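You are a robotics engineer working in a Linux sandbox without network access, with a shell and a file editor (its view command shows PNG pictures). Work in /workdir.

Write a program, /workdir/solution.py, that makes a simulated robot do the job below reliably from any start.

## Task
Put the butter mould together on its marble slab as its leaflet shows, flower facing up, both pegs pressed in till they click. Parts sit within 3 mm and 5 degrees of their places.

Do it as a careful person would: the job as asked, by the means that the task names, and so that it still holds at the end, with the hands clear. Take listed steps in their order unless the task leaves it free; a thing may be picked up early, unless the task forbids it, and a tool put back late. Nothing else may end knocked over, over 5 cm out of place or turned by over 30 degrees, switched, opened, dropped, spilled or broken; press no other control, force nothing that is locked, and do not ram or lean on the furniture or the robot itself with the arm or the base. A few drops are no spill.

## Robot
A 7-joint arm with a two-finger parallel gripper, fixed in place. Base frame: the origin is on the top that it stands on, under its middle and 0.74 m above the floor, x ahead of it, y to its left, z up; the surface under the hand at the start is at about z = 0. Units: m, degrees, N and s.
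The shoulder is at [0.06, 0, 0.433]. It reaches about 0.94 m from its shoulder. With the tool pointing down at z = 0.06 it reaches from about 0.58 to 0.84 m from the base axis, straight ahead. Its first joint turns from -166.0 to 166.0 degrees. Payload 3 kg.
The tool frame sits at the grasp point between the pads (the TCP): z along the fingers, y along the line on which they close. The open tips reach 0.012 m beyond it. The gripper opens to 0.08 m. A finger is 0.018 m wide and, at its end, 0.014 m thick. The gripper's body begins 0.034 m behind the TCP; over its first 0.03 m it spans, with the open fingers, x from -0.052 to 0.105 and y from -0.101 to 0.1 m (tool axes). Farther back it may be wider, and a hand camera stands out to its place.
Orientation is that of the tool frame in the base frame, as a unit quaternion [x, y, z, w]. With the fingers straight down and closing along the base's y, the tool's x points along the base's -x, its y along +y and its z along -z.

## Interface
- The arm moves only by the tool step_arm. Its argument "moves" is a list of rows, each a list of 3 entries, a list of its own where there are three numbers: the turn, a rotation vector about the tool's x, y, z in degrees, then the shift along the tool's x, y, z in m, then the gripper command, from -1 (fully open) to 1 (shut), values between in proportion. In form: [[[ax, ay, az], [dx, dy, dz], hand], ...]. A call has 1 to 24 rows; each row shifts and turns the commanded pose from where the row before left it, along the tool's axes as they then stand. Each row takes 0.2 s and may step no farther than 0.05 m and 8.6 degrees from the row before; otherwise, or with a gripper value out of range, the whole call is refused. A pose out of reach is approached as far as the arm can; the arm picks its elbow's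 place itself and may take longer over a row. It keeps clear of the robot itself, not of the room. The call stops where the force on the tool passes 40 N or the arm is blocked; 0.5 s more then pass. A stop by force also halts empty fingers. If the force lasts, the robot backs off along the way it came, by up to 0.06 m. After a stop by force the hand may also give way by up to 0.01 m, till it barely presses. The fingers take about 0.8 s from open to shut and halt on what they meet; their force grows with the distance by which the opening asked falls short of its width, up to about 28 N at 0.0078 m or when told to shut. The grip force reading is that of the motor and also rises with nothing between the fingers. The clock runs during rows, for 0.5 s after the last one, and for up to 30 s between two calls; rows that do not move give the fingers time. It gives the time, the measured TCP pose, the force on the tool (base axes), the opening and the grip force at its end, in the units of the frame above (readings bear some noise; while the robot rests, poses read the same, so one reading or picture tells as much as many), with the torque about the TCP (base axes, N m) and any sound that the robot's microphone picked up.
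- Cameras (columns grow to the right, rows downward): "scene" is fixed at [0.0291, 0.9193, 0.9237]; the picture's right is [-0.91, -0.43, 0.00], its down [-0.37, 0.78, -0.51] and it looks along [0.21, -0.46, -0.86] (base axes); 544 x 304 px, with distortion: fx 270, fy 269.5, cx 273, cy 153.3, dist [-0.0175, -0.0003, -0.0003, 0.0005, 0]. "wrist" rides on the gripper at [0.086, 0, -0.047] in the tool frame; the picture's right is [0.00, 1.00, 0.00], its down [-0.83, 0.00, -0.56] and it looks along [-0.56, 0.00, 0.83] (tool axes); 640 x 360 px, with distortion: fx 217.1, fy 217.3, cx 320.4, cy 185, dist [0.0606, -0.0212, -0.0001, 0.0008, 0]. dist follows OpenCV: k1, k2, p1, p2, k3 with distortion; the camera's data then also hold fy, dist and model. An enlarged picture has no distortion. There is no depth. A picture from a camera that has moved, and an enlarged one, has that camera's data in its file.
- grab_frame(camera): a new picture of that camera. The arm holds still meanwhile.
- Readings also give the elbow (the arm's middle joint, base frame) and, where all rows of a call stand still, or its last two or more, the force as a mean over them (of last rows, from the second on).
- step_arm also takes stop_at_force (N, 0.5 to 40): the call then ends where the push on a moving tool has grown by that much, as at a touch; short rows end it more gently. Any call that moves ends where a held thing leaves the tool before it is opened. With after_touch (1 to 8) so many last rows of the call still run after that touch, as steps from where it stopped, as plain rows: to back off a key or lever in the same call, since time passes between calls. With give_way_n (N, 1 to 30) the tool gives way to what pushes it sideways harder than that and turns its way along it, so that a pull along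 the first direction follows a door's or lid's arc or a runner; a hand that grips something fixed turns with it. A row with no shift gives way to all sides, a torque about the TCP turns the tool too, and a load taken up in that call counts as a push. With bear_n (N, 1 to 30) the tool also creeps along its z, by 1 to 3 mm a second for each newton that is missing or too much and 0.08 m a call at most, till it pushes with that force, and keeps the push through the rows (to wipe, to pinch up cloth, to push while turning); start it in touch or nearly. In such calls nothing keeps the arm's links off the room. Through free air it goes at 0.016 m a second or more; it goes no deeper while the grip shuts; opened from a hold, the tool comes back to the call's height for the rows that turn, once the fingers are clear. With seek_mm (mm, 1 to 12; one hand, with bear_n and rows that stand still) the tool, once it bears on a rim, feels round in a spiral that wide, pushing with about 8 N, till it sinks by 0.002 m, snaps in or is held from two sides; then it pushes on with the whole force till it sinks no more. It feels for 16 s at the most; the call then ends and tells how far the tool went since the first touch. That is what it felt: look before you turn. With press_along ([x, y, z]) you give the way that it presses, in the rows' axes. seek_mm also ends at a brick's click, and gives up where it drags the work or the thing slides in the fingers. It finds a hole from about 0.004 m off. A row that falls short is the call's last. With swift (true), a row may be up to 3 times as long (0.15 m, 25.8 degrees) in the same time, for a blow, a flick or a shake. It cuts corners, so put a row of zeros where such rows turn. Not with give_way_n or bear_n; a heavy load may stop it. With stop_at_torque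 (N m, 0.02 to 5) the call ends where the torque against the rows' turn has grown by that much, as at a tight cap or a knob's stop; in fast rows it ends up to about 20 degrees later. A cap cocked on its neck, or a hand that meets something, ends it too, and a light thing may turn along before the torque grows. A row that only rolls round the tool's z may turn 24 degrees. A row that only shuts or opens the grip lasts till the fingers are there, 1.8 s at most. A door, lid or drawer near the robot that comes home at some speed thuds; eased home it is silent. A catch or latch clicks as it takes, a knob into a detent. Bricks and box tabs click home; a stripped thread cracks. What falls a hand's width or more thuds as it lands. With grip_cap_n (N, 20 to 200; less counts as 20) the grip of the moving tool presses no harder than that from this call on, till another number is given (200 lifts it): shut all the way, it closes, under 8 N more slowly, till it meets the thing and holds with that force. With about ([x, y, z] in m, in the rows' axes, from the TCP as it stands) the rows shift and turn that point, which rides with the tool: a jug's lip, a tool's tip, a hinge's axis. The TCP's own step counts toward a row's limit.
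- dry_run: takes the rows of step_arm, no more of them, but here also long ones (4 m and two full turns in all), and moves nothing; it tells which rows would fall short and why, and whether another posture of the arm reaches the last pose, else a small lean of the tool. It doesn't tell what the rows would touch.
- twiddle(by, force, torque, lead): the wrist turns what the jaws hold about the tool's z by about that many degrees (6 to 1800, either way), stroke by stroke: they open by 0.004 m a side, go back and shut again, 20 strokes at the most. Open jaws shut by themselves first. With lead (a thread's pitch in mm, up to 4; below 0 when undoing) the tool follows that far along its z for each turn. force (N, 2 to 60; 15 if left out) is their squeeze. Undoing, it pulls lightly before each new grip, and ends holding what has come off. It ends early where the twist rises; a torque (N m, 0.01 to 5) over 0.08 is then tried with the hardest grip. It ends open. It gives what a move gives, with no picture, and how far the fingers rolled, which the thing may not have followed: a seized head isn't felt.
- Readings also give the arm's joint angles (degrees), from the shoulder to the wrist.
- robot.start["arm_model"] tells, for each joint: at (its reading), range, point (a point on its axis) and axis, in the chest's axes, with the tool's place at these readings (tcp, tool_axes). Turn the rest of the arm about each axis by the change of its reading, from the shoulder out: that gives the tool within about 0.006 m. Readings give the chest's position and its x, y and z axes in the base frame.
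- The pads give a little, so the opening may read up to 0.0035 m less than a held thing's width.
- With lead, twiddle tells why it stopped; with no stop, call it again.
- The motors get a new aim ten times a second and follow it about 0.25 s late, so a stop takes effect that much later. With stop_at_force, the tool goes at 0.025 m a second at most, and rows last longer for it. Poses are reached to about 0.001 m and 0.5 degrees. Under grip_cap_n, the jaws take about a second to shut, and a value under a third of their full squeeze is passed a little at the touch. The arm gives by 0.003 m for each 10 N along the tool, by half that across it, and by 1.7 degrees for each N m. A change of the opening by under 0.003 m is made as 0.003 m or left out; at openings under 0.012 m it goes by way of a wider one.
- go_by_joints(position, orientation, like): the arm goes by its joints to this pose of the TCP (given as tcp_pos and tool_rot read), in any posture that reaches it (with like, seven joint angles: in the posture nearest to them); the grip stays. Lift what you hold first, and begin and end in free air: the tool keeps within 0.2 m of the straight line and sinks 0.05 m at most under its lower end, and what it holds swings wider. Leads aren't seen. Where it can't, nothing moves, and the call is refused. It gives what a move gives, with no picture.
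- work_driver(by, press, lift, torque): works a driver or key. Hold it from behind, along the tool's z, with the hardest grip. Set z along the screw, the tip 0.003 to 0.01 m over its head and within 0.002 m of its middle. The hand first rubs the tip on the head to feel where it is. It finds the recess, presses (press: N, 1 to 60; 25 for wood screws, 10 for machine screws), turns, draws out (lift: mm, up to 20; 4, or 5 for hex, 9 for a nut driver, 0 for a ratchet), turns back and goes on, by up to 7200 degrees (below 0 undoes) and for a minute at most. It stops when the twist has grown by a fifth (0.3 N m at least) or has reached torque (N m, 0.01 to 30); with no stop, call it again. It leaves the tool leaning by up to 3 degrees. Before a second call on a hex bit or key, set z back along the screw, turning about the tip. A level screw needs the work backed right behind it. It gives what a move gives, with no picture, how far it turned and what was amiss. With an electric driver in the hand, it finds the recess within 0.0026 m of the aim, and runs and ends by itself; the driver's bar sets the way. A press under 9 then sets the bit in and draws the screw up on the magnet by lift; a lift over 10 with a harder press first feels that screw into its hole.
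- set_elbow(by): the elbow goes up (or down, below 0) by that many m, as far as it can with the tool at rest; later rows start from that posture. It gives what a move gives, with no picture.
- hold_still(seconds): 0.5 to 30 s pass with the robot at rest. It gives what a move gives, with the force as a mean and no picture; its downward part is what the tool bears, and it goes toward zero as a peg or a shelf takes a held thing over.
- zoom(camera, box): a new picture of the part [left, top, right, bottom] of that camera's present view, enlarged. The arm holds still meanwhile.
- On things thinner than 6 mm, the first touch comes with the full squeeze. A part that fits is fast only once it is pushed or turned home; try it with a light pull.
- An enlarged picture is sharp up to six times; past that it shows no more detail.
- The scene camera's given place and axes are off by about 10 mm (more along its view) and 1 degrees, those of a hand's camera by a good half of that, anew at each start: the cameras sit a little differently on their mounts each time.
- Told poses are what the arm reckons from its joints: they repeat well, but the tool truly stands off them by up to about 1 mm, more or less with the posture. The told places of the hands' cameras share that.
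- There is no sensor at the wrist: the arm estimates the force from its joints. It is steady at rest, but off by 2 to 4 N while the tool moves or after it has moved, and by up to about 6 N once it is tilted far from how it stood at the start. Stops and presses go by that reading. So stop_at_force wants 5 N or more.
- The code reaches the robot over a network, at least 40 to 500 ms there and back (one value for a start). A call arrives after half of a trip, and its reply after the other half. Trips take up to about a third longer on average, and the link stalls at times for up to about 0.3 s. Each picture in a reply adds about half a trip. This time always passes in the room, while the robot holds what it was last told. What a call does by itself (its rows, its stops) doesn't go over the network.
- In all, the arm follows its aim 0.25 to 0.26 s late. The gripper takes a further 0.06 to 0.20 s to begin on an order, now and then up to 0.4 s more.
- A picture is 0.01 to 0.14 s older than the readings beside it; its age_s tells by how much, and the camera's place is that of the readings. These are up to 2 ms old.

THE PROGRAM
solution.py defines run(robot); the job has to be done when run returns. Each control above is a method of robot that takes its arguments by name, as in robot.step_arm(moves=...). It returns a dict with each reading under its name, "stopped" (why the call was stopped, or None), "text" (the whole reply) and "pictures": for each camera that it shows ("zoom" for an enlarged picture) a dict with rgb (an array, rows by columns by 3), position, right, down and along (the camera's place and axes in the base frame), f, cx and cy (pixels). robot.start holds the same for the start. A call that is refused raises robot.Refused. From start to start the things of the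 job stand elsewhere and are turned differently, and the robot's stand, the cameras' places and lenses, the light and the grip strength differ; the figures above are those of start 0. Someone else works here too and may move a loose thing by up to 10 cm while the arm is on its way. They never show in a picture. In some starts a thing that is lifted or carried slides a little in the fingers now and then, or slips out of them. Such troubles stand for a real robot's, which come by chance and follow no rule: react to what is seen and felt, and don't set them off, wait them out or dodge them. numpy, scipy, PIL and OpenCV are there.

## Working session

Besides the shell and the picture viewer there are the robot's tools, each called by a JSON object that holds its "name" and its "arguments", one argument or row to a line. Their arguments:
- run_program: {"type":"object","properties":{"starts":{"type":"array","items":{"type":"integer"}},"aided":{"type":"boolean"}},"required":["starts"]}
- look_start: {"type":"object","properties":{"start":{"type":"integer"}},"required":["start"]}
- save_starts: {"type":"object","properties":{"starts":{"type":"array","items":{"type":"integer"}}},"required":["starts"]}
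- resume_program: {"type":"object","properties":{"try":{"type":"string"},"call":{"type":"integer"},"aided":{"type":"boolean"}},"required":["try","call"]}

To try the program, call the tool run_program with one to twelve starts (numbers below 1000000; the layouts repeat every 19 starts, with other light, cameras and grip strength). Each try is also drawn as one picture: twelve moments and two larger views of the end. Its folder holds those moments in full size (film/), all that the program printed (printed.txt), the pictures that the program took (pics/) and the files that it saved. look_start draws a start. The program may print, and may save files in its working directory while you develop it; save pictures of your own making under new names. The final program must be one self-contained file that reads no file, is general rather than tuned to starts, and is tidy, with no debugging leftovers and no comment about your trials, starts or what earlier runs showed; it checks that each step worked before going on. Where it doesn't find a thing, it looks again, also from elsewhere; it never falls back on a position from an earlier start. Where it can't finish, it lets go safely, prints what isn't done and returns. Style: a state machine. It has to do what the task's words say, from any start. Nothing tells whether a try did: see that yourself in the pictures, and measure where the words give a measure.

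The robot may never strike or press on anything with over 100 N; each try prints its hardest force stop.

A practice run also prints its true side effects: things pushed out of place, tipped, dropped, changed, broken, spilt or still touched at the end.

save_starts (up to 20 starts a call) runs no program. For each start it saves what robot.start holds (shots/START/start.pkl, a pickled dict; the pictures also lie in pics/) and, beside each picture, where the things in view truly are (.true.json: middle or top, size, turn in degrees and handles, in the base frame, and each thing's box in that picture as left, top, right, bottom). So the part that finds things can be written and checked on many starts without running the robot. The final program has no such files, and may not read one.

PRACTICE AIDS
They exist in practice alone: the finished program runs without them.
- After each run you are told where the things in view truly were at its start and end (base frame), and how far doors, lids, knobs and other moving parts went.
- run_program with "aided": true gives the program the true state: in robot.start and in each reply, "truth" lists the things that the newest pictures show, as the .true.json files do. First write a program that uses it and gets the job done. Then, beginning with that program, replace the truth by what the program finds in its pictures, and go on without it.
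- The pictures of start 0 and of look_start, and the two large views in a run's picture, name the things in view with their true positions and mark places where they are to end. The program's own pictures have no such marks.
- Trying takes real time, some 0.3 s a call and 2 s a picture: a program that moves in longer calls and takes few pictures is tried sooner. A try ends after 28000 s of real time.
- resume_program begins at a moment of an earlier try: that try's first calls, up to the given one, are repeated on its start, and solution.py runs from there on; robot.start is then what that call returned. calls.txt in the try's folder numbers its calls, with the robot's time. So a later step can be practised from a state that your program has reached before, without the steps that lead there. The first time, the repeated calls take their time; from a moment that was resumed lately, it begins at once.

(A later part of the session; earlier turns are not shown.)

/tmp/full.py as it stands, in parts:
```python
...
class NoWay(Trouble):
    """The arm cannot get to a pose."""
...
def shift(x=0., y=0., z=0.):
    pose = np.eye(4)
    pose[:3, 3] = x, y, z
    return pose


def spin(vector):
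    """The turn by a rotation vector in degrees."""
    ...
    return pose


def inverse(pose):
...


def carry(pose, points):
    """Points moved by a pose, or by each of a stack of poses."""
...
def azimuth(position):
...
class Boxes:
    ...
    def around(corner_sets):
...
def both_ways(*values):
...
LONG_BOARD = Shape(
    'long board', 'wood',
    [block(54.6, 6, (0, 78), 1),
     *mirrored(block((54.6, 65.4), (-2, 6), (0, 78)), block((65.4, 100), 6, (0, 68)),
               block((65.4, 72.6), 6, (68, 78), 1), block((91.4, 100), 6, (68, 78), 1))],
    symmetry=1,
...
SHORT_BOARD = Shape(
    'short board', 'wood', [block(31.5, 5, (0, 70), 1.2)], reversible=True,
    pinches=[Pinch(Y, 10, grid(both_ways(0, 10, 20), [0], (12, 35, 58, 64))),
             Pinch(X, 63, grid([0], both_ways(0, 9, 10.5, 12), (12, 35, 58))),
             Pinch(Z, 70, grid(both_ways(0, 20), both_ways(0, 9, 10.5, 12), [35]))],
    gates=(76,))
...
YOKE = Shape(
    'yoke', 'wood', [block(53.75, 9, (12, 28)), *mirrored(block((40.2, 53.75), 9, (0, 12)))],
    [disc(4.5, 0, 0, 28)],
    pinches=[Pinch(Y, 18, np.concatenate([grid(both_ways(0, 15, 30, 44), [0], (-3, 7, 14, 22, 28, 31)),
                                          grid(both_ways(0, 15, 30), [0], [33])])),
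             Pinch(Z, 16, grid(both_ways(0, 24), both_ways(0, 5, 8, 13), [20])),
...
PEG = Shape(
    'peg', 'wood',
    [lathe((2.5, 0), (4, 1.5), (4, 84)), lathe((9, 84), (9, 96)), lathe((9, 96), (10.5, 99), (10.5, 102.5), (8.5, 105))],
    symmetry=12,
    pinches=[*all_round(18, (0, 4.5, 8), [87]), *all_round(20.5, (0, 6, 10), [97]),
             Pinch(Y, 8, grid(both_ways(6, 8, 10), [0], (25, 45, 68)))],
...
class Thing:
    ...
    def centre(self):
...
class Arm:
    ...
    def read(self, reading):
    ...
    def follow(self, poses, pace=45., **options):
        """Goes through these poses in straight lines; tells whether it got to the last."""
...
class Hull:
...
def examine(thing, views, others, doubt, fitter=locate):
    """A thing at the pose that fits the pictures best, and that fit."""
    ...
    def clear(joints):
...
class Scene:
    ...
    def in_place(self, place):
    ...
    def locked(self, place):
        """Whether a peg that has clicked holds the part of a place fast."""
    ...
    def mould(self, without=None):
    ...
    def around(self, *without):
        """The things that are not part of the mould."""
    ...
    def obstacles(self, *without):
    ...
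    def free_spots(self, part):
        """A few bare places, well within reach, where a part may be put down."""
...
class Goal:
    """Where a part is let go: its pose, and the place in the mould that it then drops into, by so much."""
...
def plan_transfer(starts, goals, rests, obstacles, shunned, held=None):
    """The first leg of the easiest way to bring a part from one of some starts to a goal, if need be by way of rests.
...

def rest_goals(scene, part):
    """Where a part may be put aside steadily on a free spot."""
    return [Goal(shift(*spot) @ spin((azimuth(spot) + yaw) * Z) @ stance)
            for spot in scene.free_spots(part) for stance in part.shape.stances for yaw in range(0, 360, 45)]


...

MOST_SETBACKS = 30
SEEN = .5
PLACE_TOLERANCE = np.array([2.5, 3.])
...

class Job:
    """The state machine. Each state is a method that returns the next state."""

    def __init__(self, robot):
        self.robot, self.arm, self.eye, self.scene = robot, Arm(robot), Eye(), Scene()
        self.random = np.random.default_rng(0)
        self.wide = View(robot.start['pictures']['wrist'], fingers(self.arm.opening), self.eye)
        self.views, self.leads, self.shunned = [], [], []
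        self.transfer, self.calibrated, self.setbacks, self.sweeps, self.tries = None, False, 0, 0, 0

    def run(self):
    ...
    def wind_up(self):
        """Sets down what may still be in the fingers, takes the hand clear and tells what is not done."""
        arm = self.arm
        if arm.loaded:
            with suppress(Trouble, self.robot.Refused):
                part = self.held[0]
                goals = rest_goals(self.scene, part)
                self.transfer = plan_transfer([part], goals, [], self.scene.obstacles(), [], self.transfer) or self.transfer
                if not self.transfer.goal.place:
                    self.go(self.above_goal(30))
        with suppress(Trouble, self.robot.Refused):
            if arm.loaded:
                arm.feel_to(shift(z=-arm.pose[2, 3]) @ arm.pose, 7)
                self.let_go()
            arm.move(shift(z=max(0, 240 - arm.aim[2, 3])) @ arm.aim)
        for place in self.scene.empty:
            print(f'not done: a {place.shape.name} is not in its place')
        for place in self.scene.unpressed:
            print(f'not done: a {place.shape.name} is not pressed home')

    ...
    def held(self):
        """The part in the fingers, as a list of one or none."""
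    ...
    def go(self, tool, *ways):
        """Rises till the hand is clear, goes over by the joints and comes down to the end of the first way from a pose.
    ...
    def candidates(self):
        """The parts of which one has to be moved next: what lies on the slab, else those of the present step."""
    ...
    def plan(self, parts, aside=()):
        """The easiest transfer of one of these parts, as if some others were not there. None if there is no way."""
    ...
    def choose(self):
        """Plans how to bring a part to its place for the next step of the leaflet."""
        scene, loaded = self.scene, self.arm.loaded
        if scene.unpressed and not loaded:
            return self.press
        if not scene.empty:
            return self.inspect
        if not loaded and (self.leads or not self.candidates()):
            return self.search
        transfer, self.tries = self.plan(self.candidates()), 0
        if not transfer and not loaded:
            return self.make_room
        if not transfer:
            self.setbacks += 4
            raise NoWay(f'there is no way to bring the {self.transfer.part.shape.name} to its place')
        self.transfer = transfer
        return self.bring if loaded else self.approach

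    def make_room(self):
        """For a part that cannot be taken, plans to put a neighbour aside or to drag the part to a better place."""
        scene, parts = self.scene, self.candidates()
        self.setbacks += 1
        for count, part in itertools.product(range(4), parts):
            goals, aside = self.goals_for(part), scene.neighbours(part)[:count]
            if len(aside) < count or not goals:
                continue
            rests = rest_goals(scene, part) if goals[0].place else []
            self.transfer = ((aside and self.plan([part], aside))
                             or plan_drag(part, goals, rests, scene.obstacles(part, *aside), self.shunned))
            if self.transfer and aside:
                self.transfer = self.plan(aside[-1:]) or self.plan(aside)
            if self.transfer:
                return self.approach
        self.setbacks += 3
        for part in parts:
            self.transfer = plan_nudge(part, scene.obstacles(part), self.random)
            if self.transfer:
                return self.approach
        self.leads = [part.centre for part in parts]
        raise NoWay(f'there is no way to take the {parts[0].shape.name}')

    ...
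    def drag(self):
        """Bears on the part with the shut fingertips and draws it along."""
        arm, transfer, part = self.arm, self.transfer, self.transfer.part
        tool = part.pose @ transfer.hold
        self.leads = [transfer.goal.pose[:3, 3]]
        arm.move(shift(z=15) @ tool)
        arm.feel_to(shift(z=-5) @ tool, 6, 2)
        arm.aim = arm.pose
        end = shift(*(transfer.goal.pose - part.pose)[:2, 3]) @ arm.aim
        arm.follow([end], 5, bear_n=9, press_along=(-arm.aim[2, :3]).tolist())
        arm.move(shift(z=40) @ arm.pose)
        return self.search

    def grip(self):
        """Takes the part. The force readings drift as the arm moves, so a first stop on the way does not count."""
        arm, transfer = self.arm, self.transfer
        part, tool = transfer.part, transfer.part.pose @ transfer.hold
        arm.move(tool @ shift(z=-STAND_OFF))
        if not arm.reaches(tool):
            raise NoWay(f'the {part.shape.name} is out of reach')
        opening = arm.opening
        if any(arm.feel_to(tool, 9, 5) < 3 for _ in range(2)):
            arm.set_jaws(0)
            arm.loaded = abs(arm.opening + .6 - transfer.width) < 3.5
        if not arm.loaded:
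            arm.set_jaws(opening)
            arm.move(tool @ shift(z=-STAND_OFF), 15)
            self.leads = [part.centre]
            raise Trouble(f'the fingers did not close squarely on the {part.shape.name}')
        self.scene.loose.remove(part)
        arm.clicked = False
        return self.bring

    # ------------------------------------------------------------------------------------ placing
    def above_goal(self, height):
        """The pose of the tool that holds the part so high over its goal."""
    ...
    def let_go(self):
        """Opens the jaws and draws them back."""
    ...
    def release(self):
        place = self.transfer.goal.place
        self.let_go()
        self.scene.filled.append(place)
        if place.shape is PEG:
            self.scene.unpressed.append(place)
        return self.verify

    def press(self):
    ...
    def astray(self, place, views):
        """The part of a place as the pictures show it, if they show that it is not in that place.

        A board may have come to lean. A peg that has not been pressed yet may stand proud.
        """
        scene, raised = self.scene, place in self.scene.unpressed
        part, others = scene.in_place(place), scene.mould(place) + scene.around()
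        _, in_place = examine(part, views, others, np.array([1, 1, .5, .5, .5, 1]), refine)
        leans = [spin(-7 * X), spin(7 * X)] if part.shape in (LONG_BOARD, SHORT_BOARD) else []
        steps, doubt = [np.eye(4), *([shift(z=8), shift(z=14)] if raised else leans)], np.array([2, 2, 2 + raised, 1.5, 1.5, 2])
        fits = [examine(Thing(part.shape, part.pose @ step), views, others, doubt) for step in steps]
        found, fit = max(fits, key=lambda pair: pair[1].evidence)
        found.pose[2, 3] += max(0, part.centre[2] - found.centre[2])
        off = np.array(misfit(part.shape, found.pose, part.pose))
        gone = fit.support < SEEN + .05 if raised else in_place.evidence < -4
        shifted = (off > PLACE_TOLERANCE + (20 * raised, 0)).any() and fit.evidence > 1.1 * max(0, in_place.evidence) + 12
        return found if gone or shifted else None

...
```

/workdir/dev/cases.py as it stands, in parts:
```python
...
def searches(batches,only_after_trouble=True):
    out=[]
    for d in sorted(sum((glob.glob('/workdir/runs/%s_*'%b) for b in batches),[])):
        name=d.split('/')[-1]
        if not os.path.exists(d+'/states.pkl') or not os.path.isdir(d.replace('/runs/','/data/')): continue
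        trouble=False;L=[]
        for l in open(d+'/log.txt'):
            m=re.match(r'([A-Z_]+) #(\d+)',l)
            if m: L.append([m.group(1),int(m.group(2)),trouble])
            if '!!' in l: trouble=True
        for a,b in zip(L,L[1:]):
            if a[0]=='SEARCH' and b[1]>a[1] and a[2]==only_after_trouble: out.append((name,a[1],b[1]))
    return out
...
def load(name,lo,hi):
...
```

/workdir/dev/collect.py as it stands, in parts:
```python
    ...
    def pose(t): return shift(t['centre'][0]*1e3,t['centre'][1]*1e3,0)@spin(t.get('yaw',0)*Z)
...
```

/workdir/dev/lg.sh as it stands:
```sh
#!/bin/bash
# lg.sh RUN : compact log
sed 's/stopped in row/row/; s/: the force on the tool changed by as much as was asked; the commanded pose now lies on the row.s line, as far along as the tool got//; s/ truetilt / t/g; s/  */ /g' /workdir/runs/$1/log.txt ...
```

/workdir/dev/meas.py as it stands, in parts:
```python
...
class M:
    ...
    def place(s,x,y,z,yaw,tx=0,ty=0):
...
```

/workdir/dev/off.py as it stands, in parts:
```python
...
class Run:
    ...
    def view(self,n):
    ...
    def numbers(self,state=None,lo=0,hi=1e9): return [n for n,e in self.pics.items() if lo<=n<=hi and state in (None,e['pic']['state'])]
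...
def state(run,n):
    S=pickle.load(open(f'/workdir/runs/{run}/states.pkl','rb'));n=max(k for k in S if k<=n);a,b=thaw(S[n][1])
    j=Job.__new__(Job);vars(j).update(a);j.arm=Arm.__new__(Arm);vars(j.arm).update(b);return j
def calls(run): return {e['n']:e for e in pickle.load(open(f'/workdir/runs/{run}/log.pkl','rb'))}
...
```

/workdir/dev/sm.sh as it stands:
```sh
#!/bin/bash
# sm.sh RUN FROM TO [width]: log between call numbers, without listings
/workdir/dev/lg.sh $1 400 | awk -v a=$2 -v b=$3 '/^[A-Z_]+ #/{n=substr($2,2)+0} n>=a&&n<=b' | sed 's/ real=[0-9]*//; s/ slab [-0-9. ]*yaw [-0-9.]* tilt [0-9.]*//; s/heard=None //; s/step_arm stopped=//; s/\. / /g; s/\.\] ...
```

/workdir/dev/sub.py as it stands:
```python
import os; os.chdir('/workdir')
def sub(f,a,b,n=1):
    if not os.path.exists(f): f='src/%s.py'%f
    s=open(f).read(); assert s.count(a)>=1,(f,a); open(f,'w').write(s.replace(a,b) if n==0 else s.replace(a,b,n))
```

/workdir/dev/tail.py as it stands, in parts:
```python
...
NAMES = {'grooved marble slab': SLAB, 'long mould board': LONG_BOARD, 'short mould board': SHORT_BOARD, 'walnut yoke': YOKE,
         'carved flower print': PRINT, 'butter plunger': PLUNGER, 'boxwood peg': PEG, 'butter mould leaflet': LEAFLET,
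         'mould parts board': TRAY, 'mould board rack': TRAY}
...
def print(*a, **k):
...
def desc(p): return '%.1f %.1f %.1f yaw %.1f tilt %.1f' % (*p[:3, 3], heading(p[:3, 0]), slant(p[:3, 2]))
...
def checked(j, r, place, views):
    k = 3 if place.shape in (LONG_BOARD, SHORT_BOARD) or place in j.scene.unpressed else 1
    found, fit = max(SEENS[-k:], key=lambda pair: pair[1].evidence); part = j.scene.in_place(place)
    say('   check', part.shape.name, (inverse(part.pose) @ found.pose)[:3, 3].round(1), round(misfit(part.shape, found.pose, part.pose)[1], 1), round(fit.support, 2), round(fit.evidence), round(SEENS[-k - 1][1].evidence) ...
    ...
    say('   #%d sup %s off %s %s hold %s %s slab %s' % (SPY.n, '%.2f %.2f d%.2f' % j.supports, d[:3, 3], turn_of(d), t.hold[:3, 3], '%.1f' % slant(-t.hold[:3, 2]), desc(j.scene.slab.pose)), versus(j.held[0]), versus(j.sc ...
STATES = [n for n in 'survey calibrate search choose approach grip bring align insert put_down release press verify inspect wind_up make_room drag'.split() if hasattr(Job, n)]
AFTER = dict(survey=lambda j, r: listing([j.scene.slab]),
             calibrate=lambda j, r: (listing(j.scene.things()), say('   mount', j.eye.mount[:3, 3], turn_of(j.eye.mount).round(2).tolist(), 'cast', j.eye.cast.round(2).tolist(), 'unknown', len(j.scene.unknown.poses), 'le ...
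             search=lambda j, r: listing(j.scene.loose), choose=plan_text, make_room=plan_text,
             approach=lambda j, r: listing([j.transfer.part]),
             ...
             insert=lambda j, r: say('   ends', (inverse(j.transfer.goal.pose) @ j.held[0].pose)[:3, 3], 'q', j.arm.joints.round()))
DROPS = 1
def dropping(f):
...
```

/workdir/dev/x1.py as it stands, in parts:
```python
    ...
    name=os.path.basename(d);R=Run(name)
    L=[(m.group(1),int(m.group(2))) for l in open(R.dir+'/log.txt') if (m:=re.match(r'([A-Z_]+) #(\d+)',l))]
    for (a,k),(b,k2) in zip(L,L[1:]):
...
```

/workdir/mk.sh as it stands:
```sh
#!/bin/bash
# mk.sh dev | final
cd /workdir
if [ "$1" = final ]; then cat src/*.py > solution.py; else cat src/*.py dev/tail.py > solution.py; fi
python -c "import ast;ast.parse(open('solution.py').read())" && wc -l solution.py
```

```bash
cd /workdir/dev; export OMP_NUM_THREADS=1; python - <<'EOF'
from sub import sub
sub('g_plan','''def rest_goals(scene, part):
    """Where a part may be put aside steadily on a free spot."""
    return [Goal(shift(*spot) @ spin((azimuth(spot) + yaw) * Z) @ stance)
            for spot in scene.free_spots(part) for stance in part.shape.stances for yaw in range(0, 360, 45)]
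''','''def rest_goals(scene, part, stances=None):
    """Where a part may be put aside on a free spot; steadily, unless other stances are given."""
    return [Goal(shift(*spot) @ spin((azimuth(spot) + yaw) * Z) @ stance)
            for spot in scene.free_spots(part) for stance in stances or part.shape.stances for yaw in range(0, 360, 45)]


def leaning_stances(part, axis):
    """The poses in which a part, tipped about an axis, touches a level top over the origin; the lowest first."""
    tipped = [Thing(part.shape, spin(lean * axis) @ part.pose) for lean in both_ways(0, 35, 70)]
    poses = [shift(*-one.centre[:2], -carry(one.pose, one.shape.corners)[:, 2].min()) @ one.pose for one in tipped]
    return sorted(poses, key=lambda pose: carry(pose, part.shape.centre)[2])
''')
sub('h_job','''MOST_SETBACKS = 30
''','''# So many setbacks are borne with no further part in place, and so many misses at a part before it is shifted.
MOST_SETBACKS, MOST_MISSES = 40, 3
''')
sub('h_job','''        self.transfer, self.calibrated, self.setbacks, self.sweeps, self.tries = None, False, 0, 0, 0
''','''        self.transfer, self.calibrated = None, False
        self.setbacks = self.misses = self.sweeps = self.tries = self.most_placed = 0
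''')
sub('h_job','''            with suppress(Trouble, self.robot.Refused):
                part = self.held[0]
                goals = rest_goals(self.scene, part)
                self.transfer = plan_transfer([part], goals, [], self.scene.obstacles(), [], self.transfer) or self.transfer
                if not self.transfer.goal.place:
                    self.go(self.above_goal(30))
''','''            with suppress(Trouble, self.robot.Refused):
                self.put_aside()
                self.go(self.above_goal(30))
''')
sub('h_job','''        transfer, self.tries = self.plan(self.candidates()), 0
        if not transfer and not loaded:
            return self.make_room
        if not transfer:
            self.setbacks += 4
            raise NoWay(f'there is no way to bring the {self.transfer.part.shape.name} to its place')
        self.transfer = transfer
        return self.bring if loaded else self.approach
''','''        transfer, self.tries = self.misses < MOST_MISSES and self.plan(self.candidates()), 0
        if not transfer:
            return self.put_aside if loaded else self.make_room
        self.transfer = transfer
        self.misses += not loaded
        return self.bring if loaded else self.approach

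    def put_aside(self):
        """Plans to set the part in the fingers down on a free spot: steadily if that can be done, else as low as can be."""
        scene, part = self.scene, self.held[0]
        self.setbacks += 4
        for stances in (None, *([pose] for pose in leaning_stances(part, self.arm.pose[:3, 1]))):
            transfer = plan_transfer([part], rest_goals(scene, part, stances), [], scene.obstacles(), self.shunned, self.transfer)
            if transfer:
                self.transfer, self.leads = transfer, [transfer.goal.pose[:3, 3]]
                return self.bring
        raise NoWay(f'there is no way to put the {part.shape.name} down')
''')
sub('h_job','''        scene, parts = self.scene, self.candidates()
        self.setbacks += 1
''','''        scene, parts = self.scene, self.candidates()
        self.setbacks, self.misses = self.setbacks + 1, 0
''')
sub('h_job','''        arm.clicked = False
        return self.bring
''','''        arm.clicked, self.misses = False, 0
        return self.bring
''')
sub('h_job','''        arm.follow([end], 5, bear_n''','''        arm.follow([arm.aim] * 5 + [end], 5, bear_n''')
sub('h_job','''        place = self.transfer.goal.place
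        self.let_go()
        self.scene.filled.append(place)
        if place.shape is PEG:
            self.scene.unpressed.append(place)
        return self.verify
''','''        scene, place = self.scene, self.transfer.goal.place
        self.let_go()
        scene.filled.append(place)
        if place.shape is PEG:
            scene.unpressed.append(place)
        if len(scene.filled) > self.most_placed:
            self.most_placed, self.setbacks = len(scene.filled), min(self.setbacks, 1)
        return self.verify
''')
sub('h_job','''        A board may have come to lean. A peg that has not been pressed yet may stand proud.
''','''        A peg that has not been pressed yet may stand proud.
''')
sub('h_job','''        leans = [spin(-7 * X), spin(7 * X)] if part.shape in (LONG_BOARD, SHORT_BOARD) else []
        steps, doubt = [np.eye(4), *([shift(z=8), shift(z=14)] if raised else leans)], np.array([2, 2, 2 + raised, 1.5, 1.5, 2])
''','''        steps = [np.eye(4), *([shift(z=8), shift(z=14)] if raised else MISPLACEMENTS.get(part.shape, ()))]
        doubt = np.array([2, 2, 2 + raised, 1.5, 1.5, 2])
''')
sub('h_job','''

class Job:''','''# How a part may come to stand wrongly at its place: a board leans, a yoke rides on one leg.
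MISPLACEMENTS = {**dict.fromkeys((LONG_BOARD, SHORT_BOARD), [spin(angle * X) for angle in (-7, 7)]),
                 YOKE: [shift(2 * side, 0, 5.5) @ spin(8.5 * side * Y) for side in (-1, 1)]}


class Job:''')
sub('dev/tail.py',"k = 3 if place.shape in (LONG_BOARD, SHORT_BOARD) or","k = 3 if place.shape in (LONG_BOARD, SHORT_BOARD, YOKE) or")
sub('dev/tail.py',"wind_up make_room drag'","wind_up make_room drag put_aside'")
sub('dev/tail.py',"make_room=plan_text,","make_room=plan_text, put_aside=plan_text,")
sub('dev/off.py',"j=Job.__new__(Job);vars(j).update(a);","j=Job.__new__(Job);j.misses=0;j.most_placed=0;vars(j).update(a);")
EOF
cd /workdir/dev; ./sm.sh 037_start146 150 420 170 | grep -n -i "yoke\|peg\|!!\|INSPECT" | grep -v "tilt.*err" | head -70
```

```text
6: plan yoke cost 2.7 hold [-15 0 33] tilt 0 w 18 drop 3.5 seat q [-85 36 -0 158 0 -13 -40] [-13 20 -1 163 -1 -3 34]
15: check yoke [-0.1 -0.1 -0 ] 0.5 0.94 77 78 
21: plan yoke cost 3.5 hold [-44 0 31] tilt 14 w 18 drop 3.5 seat q [ -98 39 1 134 7 21 -172] [ -44 18 1 162 2 10 -178]
25: !! FORCED DROP yoke 32.2 -379.2 48.7 yaw 68.6 tilt 4.9
26: !! bring: forced
32: plan yoke cost 4.4 hold [-44 0 31] tilt 4 w 18 drop 5.5 seat q [ -97 39 1 139 3 6 -168] [ -43 19 -0 167 -1 -6 -176]
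42: check yoke [ 2.4 -0.2 1.3] 1.1 0.65 33 23 
43: check yoke [0 0 0] 0.0 0.0 0 0 
49: plan peg cost 3.2 hold [ 0 0 97] tilt 0 w 20.5 drop 11 seat q [-77 23 -1 154 0 3 82] [ -12 15 -0 166 1 -1 -176]
58: check peg [ 0.5 -1.1 14.5] 0.1 0.69 30 -8 
59: check yoke [0 0 0] 0.0 0.0 0 0 
60: check yoke [-0.7 0.4 0 ] 1.0 0.92 90 88 
68: plan peg cost 3.6 hold [-3 -5.2 97 ] tilt 20 w 20.5 drop 11 seat q [ -88 27 2 138 17 33 -164] [ -51 11 8 166 26 22 -172]
110: !! insert: the peg does not go into its place
111:INSPECT #310 t=617
112: check yoke [ 2.6 -1.7 2.8] 4.5 0.61 61 21 ASTRAY
113: !! inspect: a yoke is not in its place
114: !! choose: there is no way to bring the peg to its place
115: !! choose: there is no way to bring the peg to its place
116: !! choose: there is no way to bring the peg to its place
117: !! choose: there is no way to bring the peg to its place
118: !! choose: there is no way to bring the peg to its place
121: !! not done: a yoke is not in its place
122: !! not done: a peg is not in its place
123: !! not done: a plunger is not in its place
```

```bash
cd /workdir/dev; export OMP_NUM_THREADS=1; cat x1.py; cat > y6.py <<'EOF'
from cases import *
import full
# all yoke checks in verify and inspect
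for d in sorted(sum((glob.glob('/workdir/runs/%s_*'%b) for b in sys.argv[1:]),[])):
    name=os.path.basename(d);T=open(d+'/log.txt').read()
    if not os.path.isdir(d.replace('/runs/','/data/')): continue
    R=Run(name);L=[(m.group(1),int(m.group(2))) for m in re.finditer(r'^([A-Z_]+) #(\d+)',T,re.M)]
    for (st,k),(_,k2) in zip(L,L[1:]+[('',99999)]):
        if st not in('VERIFY','INSPECT') or k2==k: continue
        j=state(name,k);s=j.scene;R.eye.mount,R.eye.cast=j.eye.mount,j.eye.cast
        ns=[n for n in R.numbers(st.lower(),k+1,k2)]
        P=[p for p in s.filled if p.shape is YOKE and not s.locked(p)]
        if not ns or not P: continue
        V=[R.view(n) for n in ns]
        if st=='INSPECT': s.slab=examine(s.slab,V,s.mould()[1:]+s.around(),np.array([4,4,1,.2,.2,2]))[0]
        t=R.pics[ns[-1]]['reply'].get('truth') or [];t=t if isinstance(t,list) else t['things']
        for p in P:
            part=s.in_place(p);c=[y for y in t if NAMES.get(y['name']) is YOKE and np.linalg.norm(np.array(y['centre'])*1e3-part.centre)<30]
            ev=[];ex=full.examine
            def e2(*a):
                r=ex(*a);ev.append('%.0f/%.2f'%(r[1].evidence,r[1].support));return r
            full.examine=e2;a=j.astray(p,V);full.examine=ex
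            z=c[0]['centre'][2]*1e3 if c else None
            if a or (z and z>87.5) or '-v' in sys.argv: print(name,st,k,'true',z,c and c[0].get('tilt'),ev,a and desc(inverse(part.pose)@a.pose),flush=True)
        R.cache.clear()
EOF
(python y6.py 037 > /tmp/y6a.txt 2>&1 &) ; sleep 3; python y6.py 036 035; cat /tmp/y6a.txt
```

```text
from cases import *
import full
S=[];ex=full.examine
def examine(*a,**k):
    S.append(ex(*a,**k));return S[-1]
full.examine=examine
for d in sorted(glob.glob('/workdir/runs/036_*')):
    name=os.path.basename(d);R=Run(name)
    L=[(m.group(1),int(m.group(2))) for l in open(R.dir+'/log.txt') if (m:=re.match(r'([A-Z_]+) #(\d+)',l))]
    for (a,k),(b,k2) in zip(L,L[1:]):
        if a not in('VERIFY','INSPECT'): continue
        N=R.numbers(a.lower(),k+1,k2)
        if not N: continue
        # the state saved at a call number is the last one begun there
        j=state(name,k);R.eye.mount,R.eye.cast=j.eye.mount,j.eye.cast;s=j.scene
        if not s.filled: continue
        V=[R.view(n) for n in N]
        if s.unpressed: pl=s.unpressed[0];kind='peg '
        elif s.filled[-1].shape is YOKE and a=='VERIFY':
            pl=min((p for p in s.empty if p.shape is PEG),key=lambda p:apart(p.pose,s.filled[-1].pose)[0]);s.filled.append(pl);s.unpressed.append(pl);kind='none'
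        else: continue
        r=j.astray(pl,V);f,fit=max(S[-3:],key=lambda p:p[1].evidence);part=s.in_place(pl)
        print(name,a,k,kind,(inverse(part.pose)@f.pose)[:3,3].round(1),'%.1f sup %.2f ev %.0f in_place %.0f'%(misfit(PEG,f.pose,part.pose)[1],fit.support,fit.evidence,S[-4][1].evidence),'ASTRAY' if r else '',flush=True)
036_start118 VERIFY 323 true 86.0 0 ['-29/0.21', '56/0.87', '35/0.69', '42/0.75'] -0.1 0.7 0.0 yaw 0.1 tilt 0.3
036_start131 VERIFY 255 true 86.0 0 ['-21/0.33', '78/0.86', '41/0.62', '56/0.71'] -1.2 -1.4 -0.0 yaw -0.4 tilt 0.6
037_start146 VERIFY 214 true 92.0 9 ['23/0.59', '33/0.65', '19/0.57', '83/0.94'] 1.0 -0.1 4.7 yaw -0.1 tilt 9.0
037_start146 VERIFY 239 true 92.0 9 ['0/0.00', '0/0.00', '0/0.00', '0/0.00'] None
037_start146 INSPECT 310 true 92.0 9 ['27/0.52', '61/0.61', '-3/0.43', '185/0.93'] 2.0 -0.5 5.6 yaw 0.1 tilt 8.7
```

```bash
cd /workdir/dev; export OMP_NUM_THREADS=1; python - <<'EOF'
from sub import sub
sub('h_job',"if raised else in_place.evidence < -4","if raised else in_place.evidence < -4 and fit.support < SEEN + .25")
EOF
cd /workdir; ./mk.sh dev; cat dev/mock.py; cd dev; python - <<'EOF'
from cases import *
S=pickle.load(open('/workdir/runs/037_start146/states.pkl','rb'));print([(k,v[0]) for k,v in S.items() if k>=300])
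j=state('037_start146',max(k for k,v in S.items() if v[0]=='choose'))
t0=time.time();r=j.choose();print(r.__name__,time.time()-t0)
r=r();t=j.transfer;print(r.__name__,desc(t.goal.pose),desc(t.goal.pose@t.hold),t.cost,time.time()-t0)
EOF
```

```text
2491 solution.py
"""Runs dev solution.py from a saved state against a kinematic mock (no pictures)."""
import os,sys,pickle,numpy as np
os.chdir('/tmp/mock');sys.path.insert(0,'/workdir');sys.dont_write_bytecode=True
import solution as S
from scipy.spatial.transform import Rotation
name,n=sys.argv[1],int(sys.argv[2])
st,data=pickle.load(open(f'/workdir/runs/{name}/states.pkl','rb'))[n];a,b=S.thaw(data)
class R:
    class Refused(Exception): pass
    start={'pictures':{'wrist':{'rgb':np.zeros((2,2,3),'u1')}}}
    pose=b['pose'].copy();w=b['opening'];q=b['joints']
    def reply(s): return dict(t=0,tcp_pos=((s.pose[:3,3]-b['offset'])/1e3).tolist(),tool_rot=Rotation.from_matrix(s.pose[:3,:3]).as_quat().tolist(),gripper_width=s.w/1e3,stopped=None,text='',**{'joint angles':s.q})
    def step_arm(s,moves,**k):
        for t,d,g in moves: s.pose=s.pose@S.shift(*np.multiply(d,1e3))@S.spin(t)
        s.w=max((1-g)*40,j.transfer.width-.6 if S.SPY.state in ('grip','bring') else 0)
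        s.q=S.postures(s.pose)[0][0];return s.reply()
    def dry_run(s,moves): return {'text':'fine'}
    def go_by_joints(s,position,orientation,like): s.q=np.array(like);s.pose=S.link_frames(s.q[None])[-1][0];return s.reply()
    def zoom(s,**k): raise SystemError('picture wanted')
    grab_frame=zoom
S.SPY=S.Spy(R());j=S.Job.__new__(S.Job);vars(j).update(a);j.robot=S.SPY;j.arm=S.Arm.__new__(S.Arm);vars(j.arm).update(b);j.arm.robot=S.SPY;j.arm.clicked=False;S.SPY.job=j
class W:
    def box_round(s,*a): return [0,0,1,1]
j.wide=W();S.DROPS=10;j.survey=getattr(j,sys.argv[3] if len(sys.argv)>3 else st)
if len(sys.argv)>3: j.leads=[];j.setbacks=0
try: j.run()
except SystemError as e: print(e)
print(open('log.txt').read())
[(301, 'align'), (308, 'insert'), (310, 'inspect'), (317, 'wind_up')]Traceback (most recent call last):
  File "<stdin>", line 3, in <module>
ValueError: max() iterable argument is empty
```

```bash
cd /workdir/dev; export OMP_NUM_THREADS=1; sed -i 's/j=S.Job.__new__(S.Job);vars(j)/j=S.Job.__new__(S.Job);j.misses=j.most_placed=0;vars(j)/' mock.py; mkdir -p /tmp/mock; python - <<'EOF'
from cases import *
j=state('037_start146',317)
t0=time.time();r=j.choose();print(r.__name__,time.time()-t0)
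r=r();t=j.transfer;print(r.__name__,desc(t.goal.pose),desc(t.goal.pose@t.hold),t.cost,time.time()-t0)
EOF
python mock.py 037_start146 317 choose | cut -c1-200 | head -40; python mock.py 037_start146 317 | cut -c1-200 | head -40
```

```text
put_aside 1.9656579494476318
bring 345.5 337.2 2.1 yaw 102.9 tilt 49.6 423.1 327.0 61.0 yaw 172.7 tilt 149.8 0.6040266570028123 5.575976371765137
FORCED DROP peg 244.6 -96.2 250.8 yaw 57.7 tilt 47.3
bring: forced
picture wanted
CHOOSE #0 t=0 real=0
PUT_ASIDE #0 t=0 real=2
   plan peg cost 0.6 hold [-3.  -5.2 97.8] tilt 30 w 20.5 drop 0.0 rest 345.5 337.2 2.1 yaw 102.9 tilt 49.6 q [-49.  -4.  16. 152.  12.  61.  10.] [ 33.  43.   4. 117.  25.  46.  22.]
BRING #0 t=0 real=6
   !! FORCED DROP peg 244.6 -96.2 250.8 yaw 57.7 tilt 47.3
   !! bring: forced
INSPECT #5 t=0 real=6

not done: a yoke is not in its place
not done: a peg is not in its place
not done: a plunger is not in its place
not done: a yoke is not in its place
not done: a peg is not in its place
not done: a plunger is not in its place
WIND_UP #0 t=0 real=0
PUT_ASIDE #0 t=0 real=0
   plan peg cost 0.6 hold [-3.  -5.2 97.8] tilt 30 w 20.5 drop 0.0 rest 345.5 337.2 2.1 yaw 102.9 tilt 49.6 q [-49.  -4.  16. 152.  12.  61.  10.] [ 33.  43.   4. 117.  25.  46.  22.]
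   !! not done: a yoke is not in its place
   !! not done: a peg is not in its place
   !! not done: a plunger is not in its place
WIND_UP #3 t=0 real=4
   !! not done: a yoke is not in its place
   !! not done: a peg is not in its place
   !! not done: a plunger is not in its place
```

```bash
cd /workdir; ./mk.sh final; python dev/lint.py; sed -i 's/^DROPS = 1/DROPS = 0/' dev/tail.py; ./mk.sh dev; cd dev; export OMP_NUM_THREADS=1; python mock.py 037_start114 296 make_room | cut -c1-200 | tail -8; python mock.py 037_start134 47 | cut -c1-200 | tail -8; cp -r ../src ../bak/src_038; df -h /workdir | tail -1
```

```text
2327 solution.py
undefined []
unused []
odd attrs ['equations', 'neighbors', 'simplices']
long lines []
2491 solution.py
picture wanted
MAKE_ROOM #0 t=0 real=0
   plan short board cost 0.0 hold [  2.  -19.1  27.8] tilt 30 w 0 drop 0.0 rest 234.9 728.4 28.3 yaw 83.5 tilt 108.6 q [ 84.  84.  -8.  49. -13.  20.  36.] [ 82.  67.  -8.  82. -44.   4.  64.]
APPROACH #0 t=0 real=3

picture wanted
DRAG #0 t=0 real=0
SEARCH #4 t=0 real=0

/dev/vda        252G   14G   68G  17% /
```

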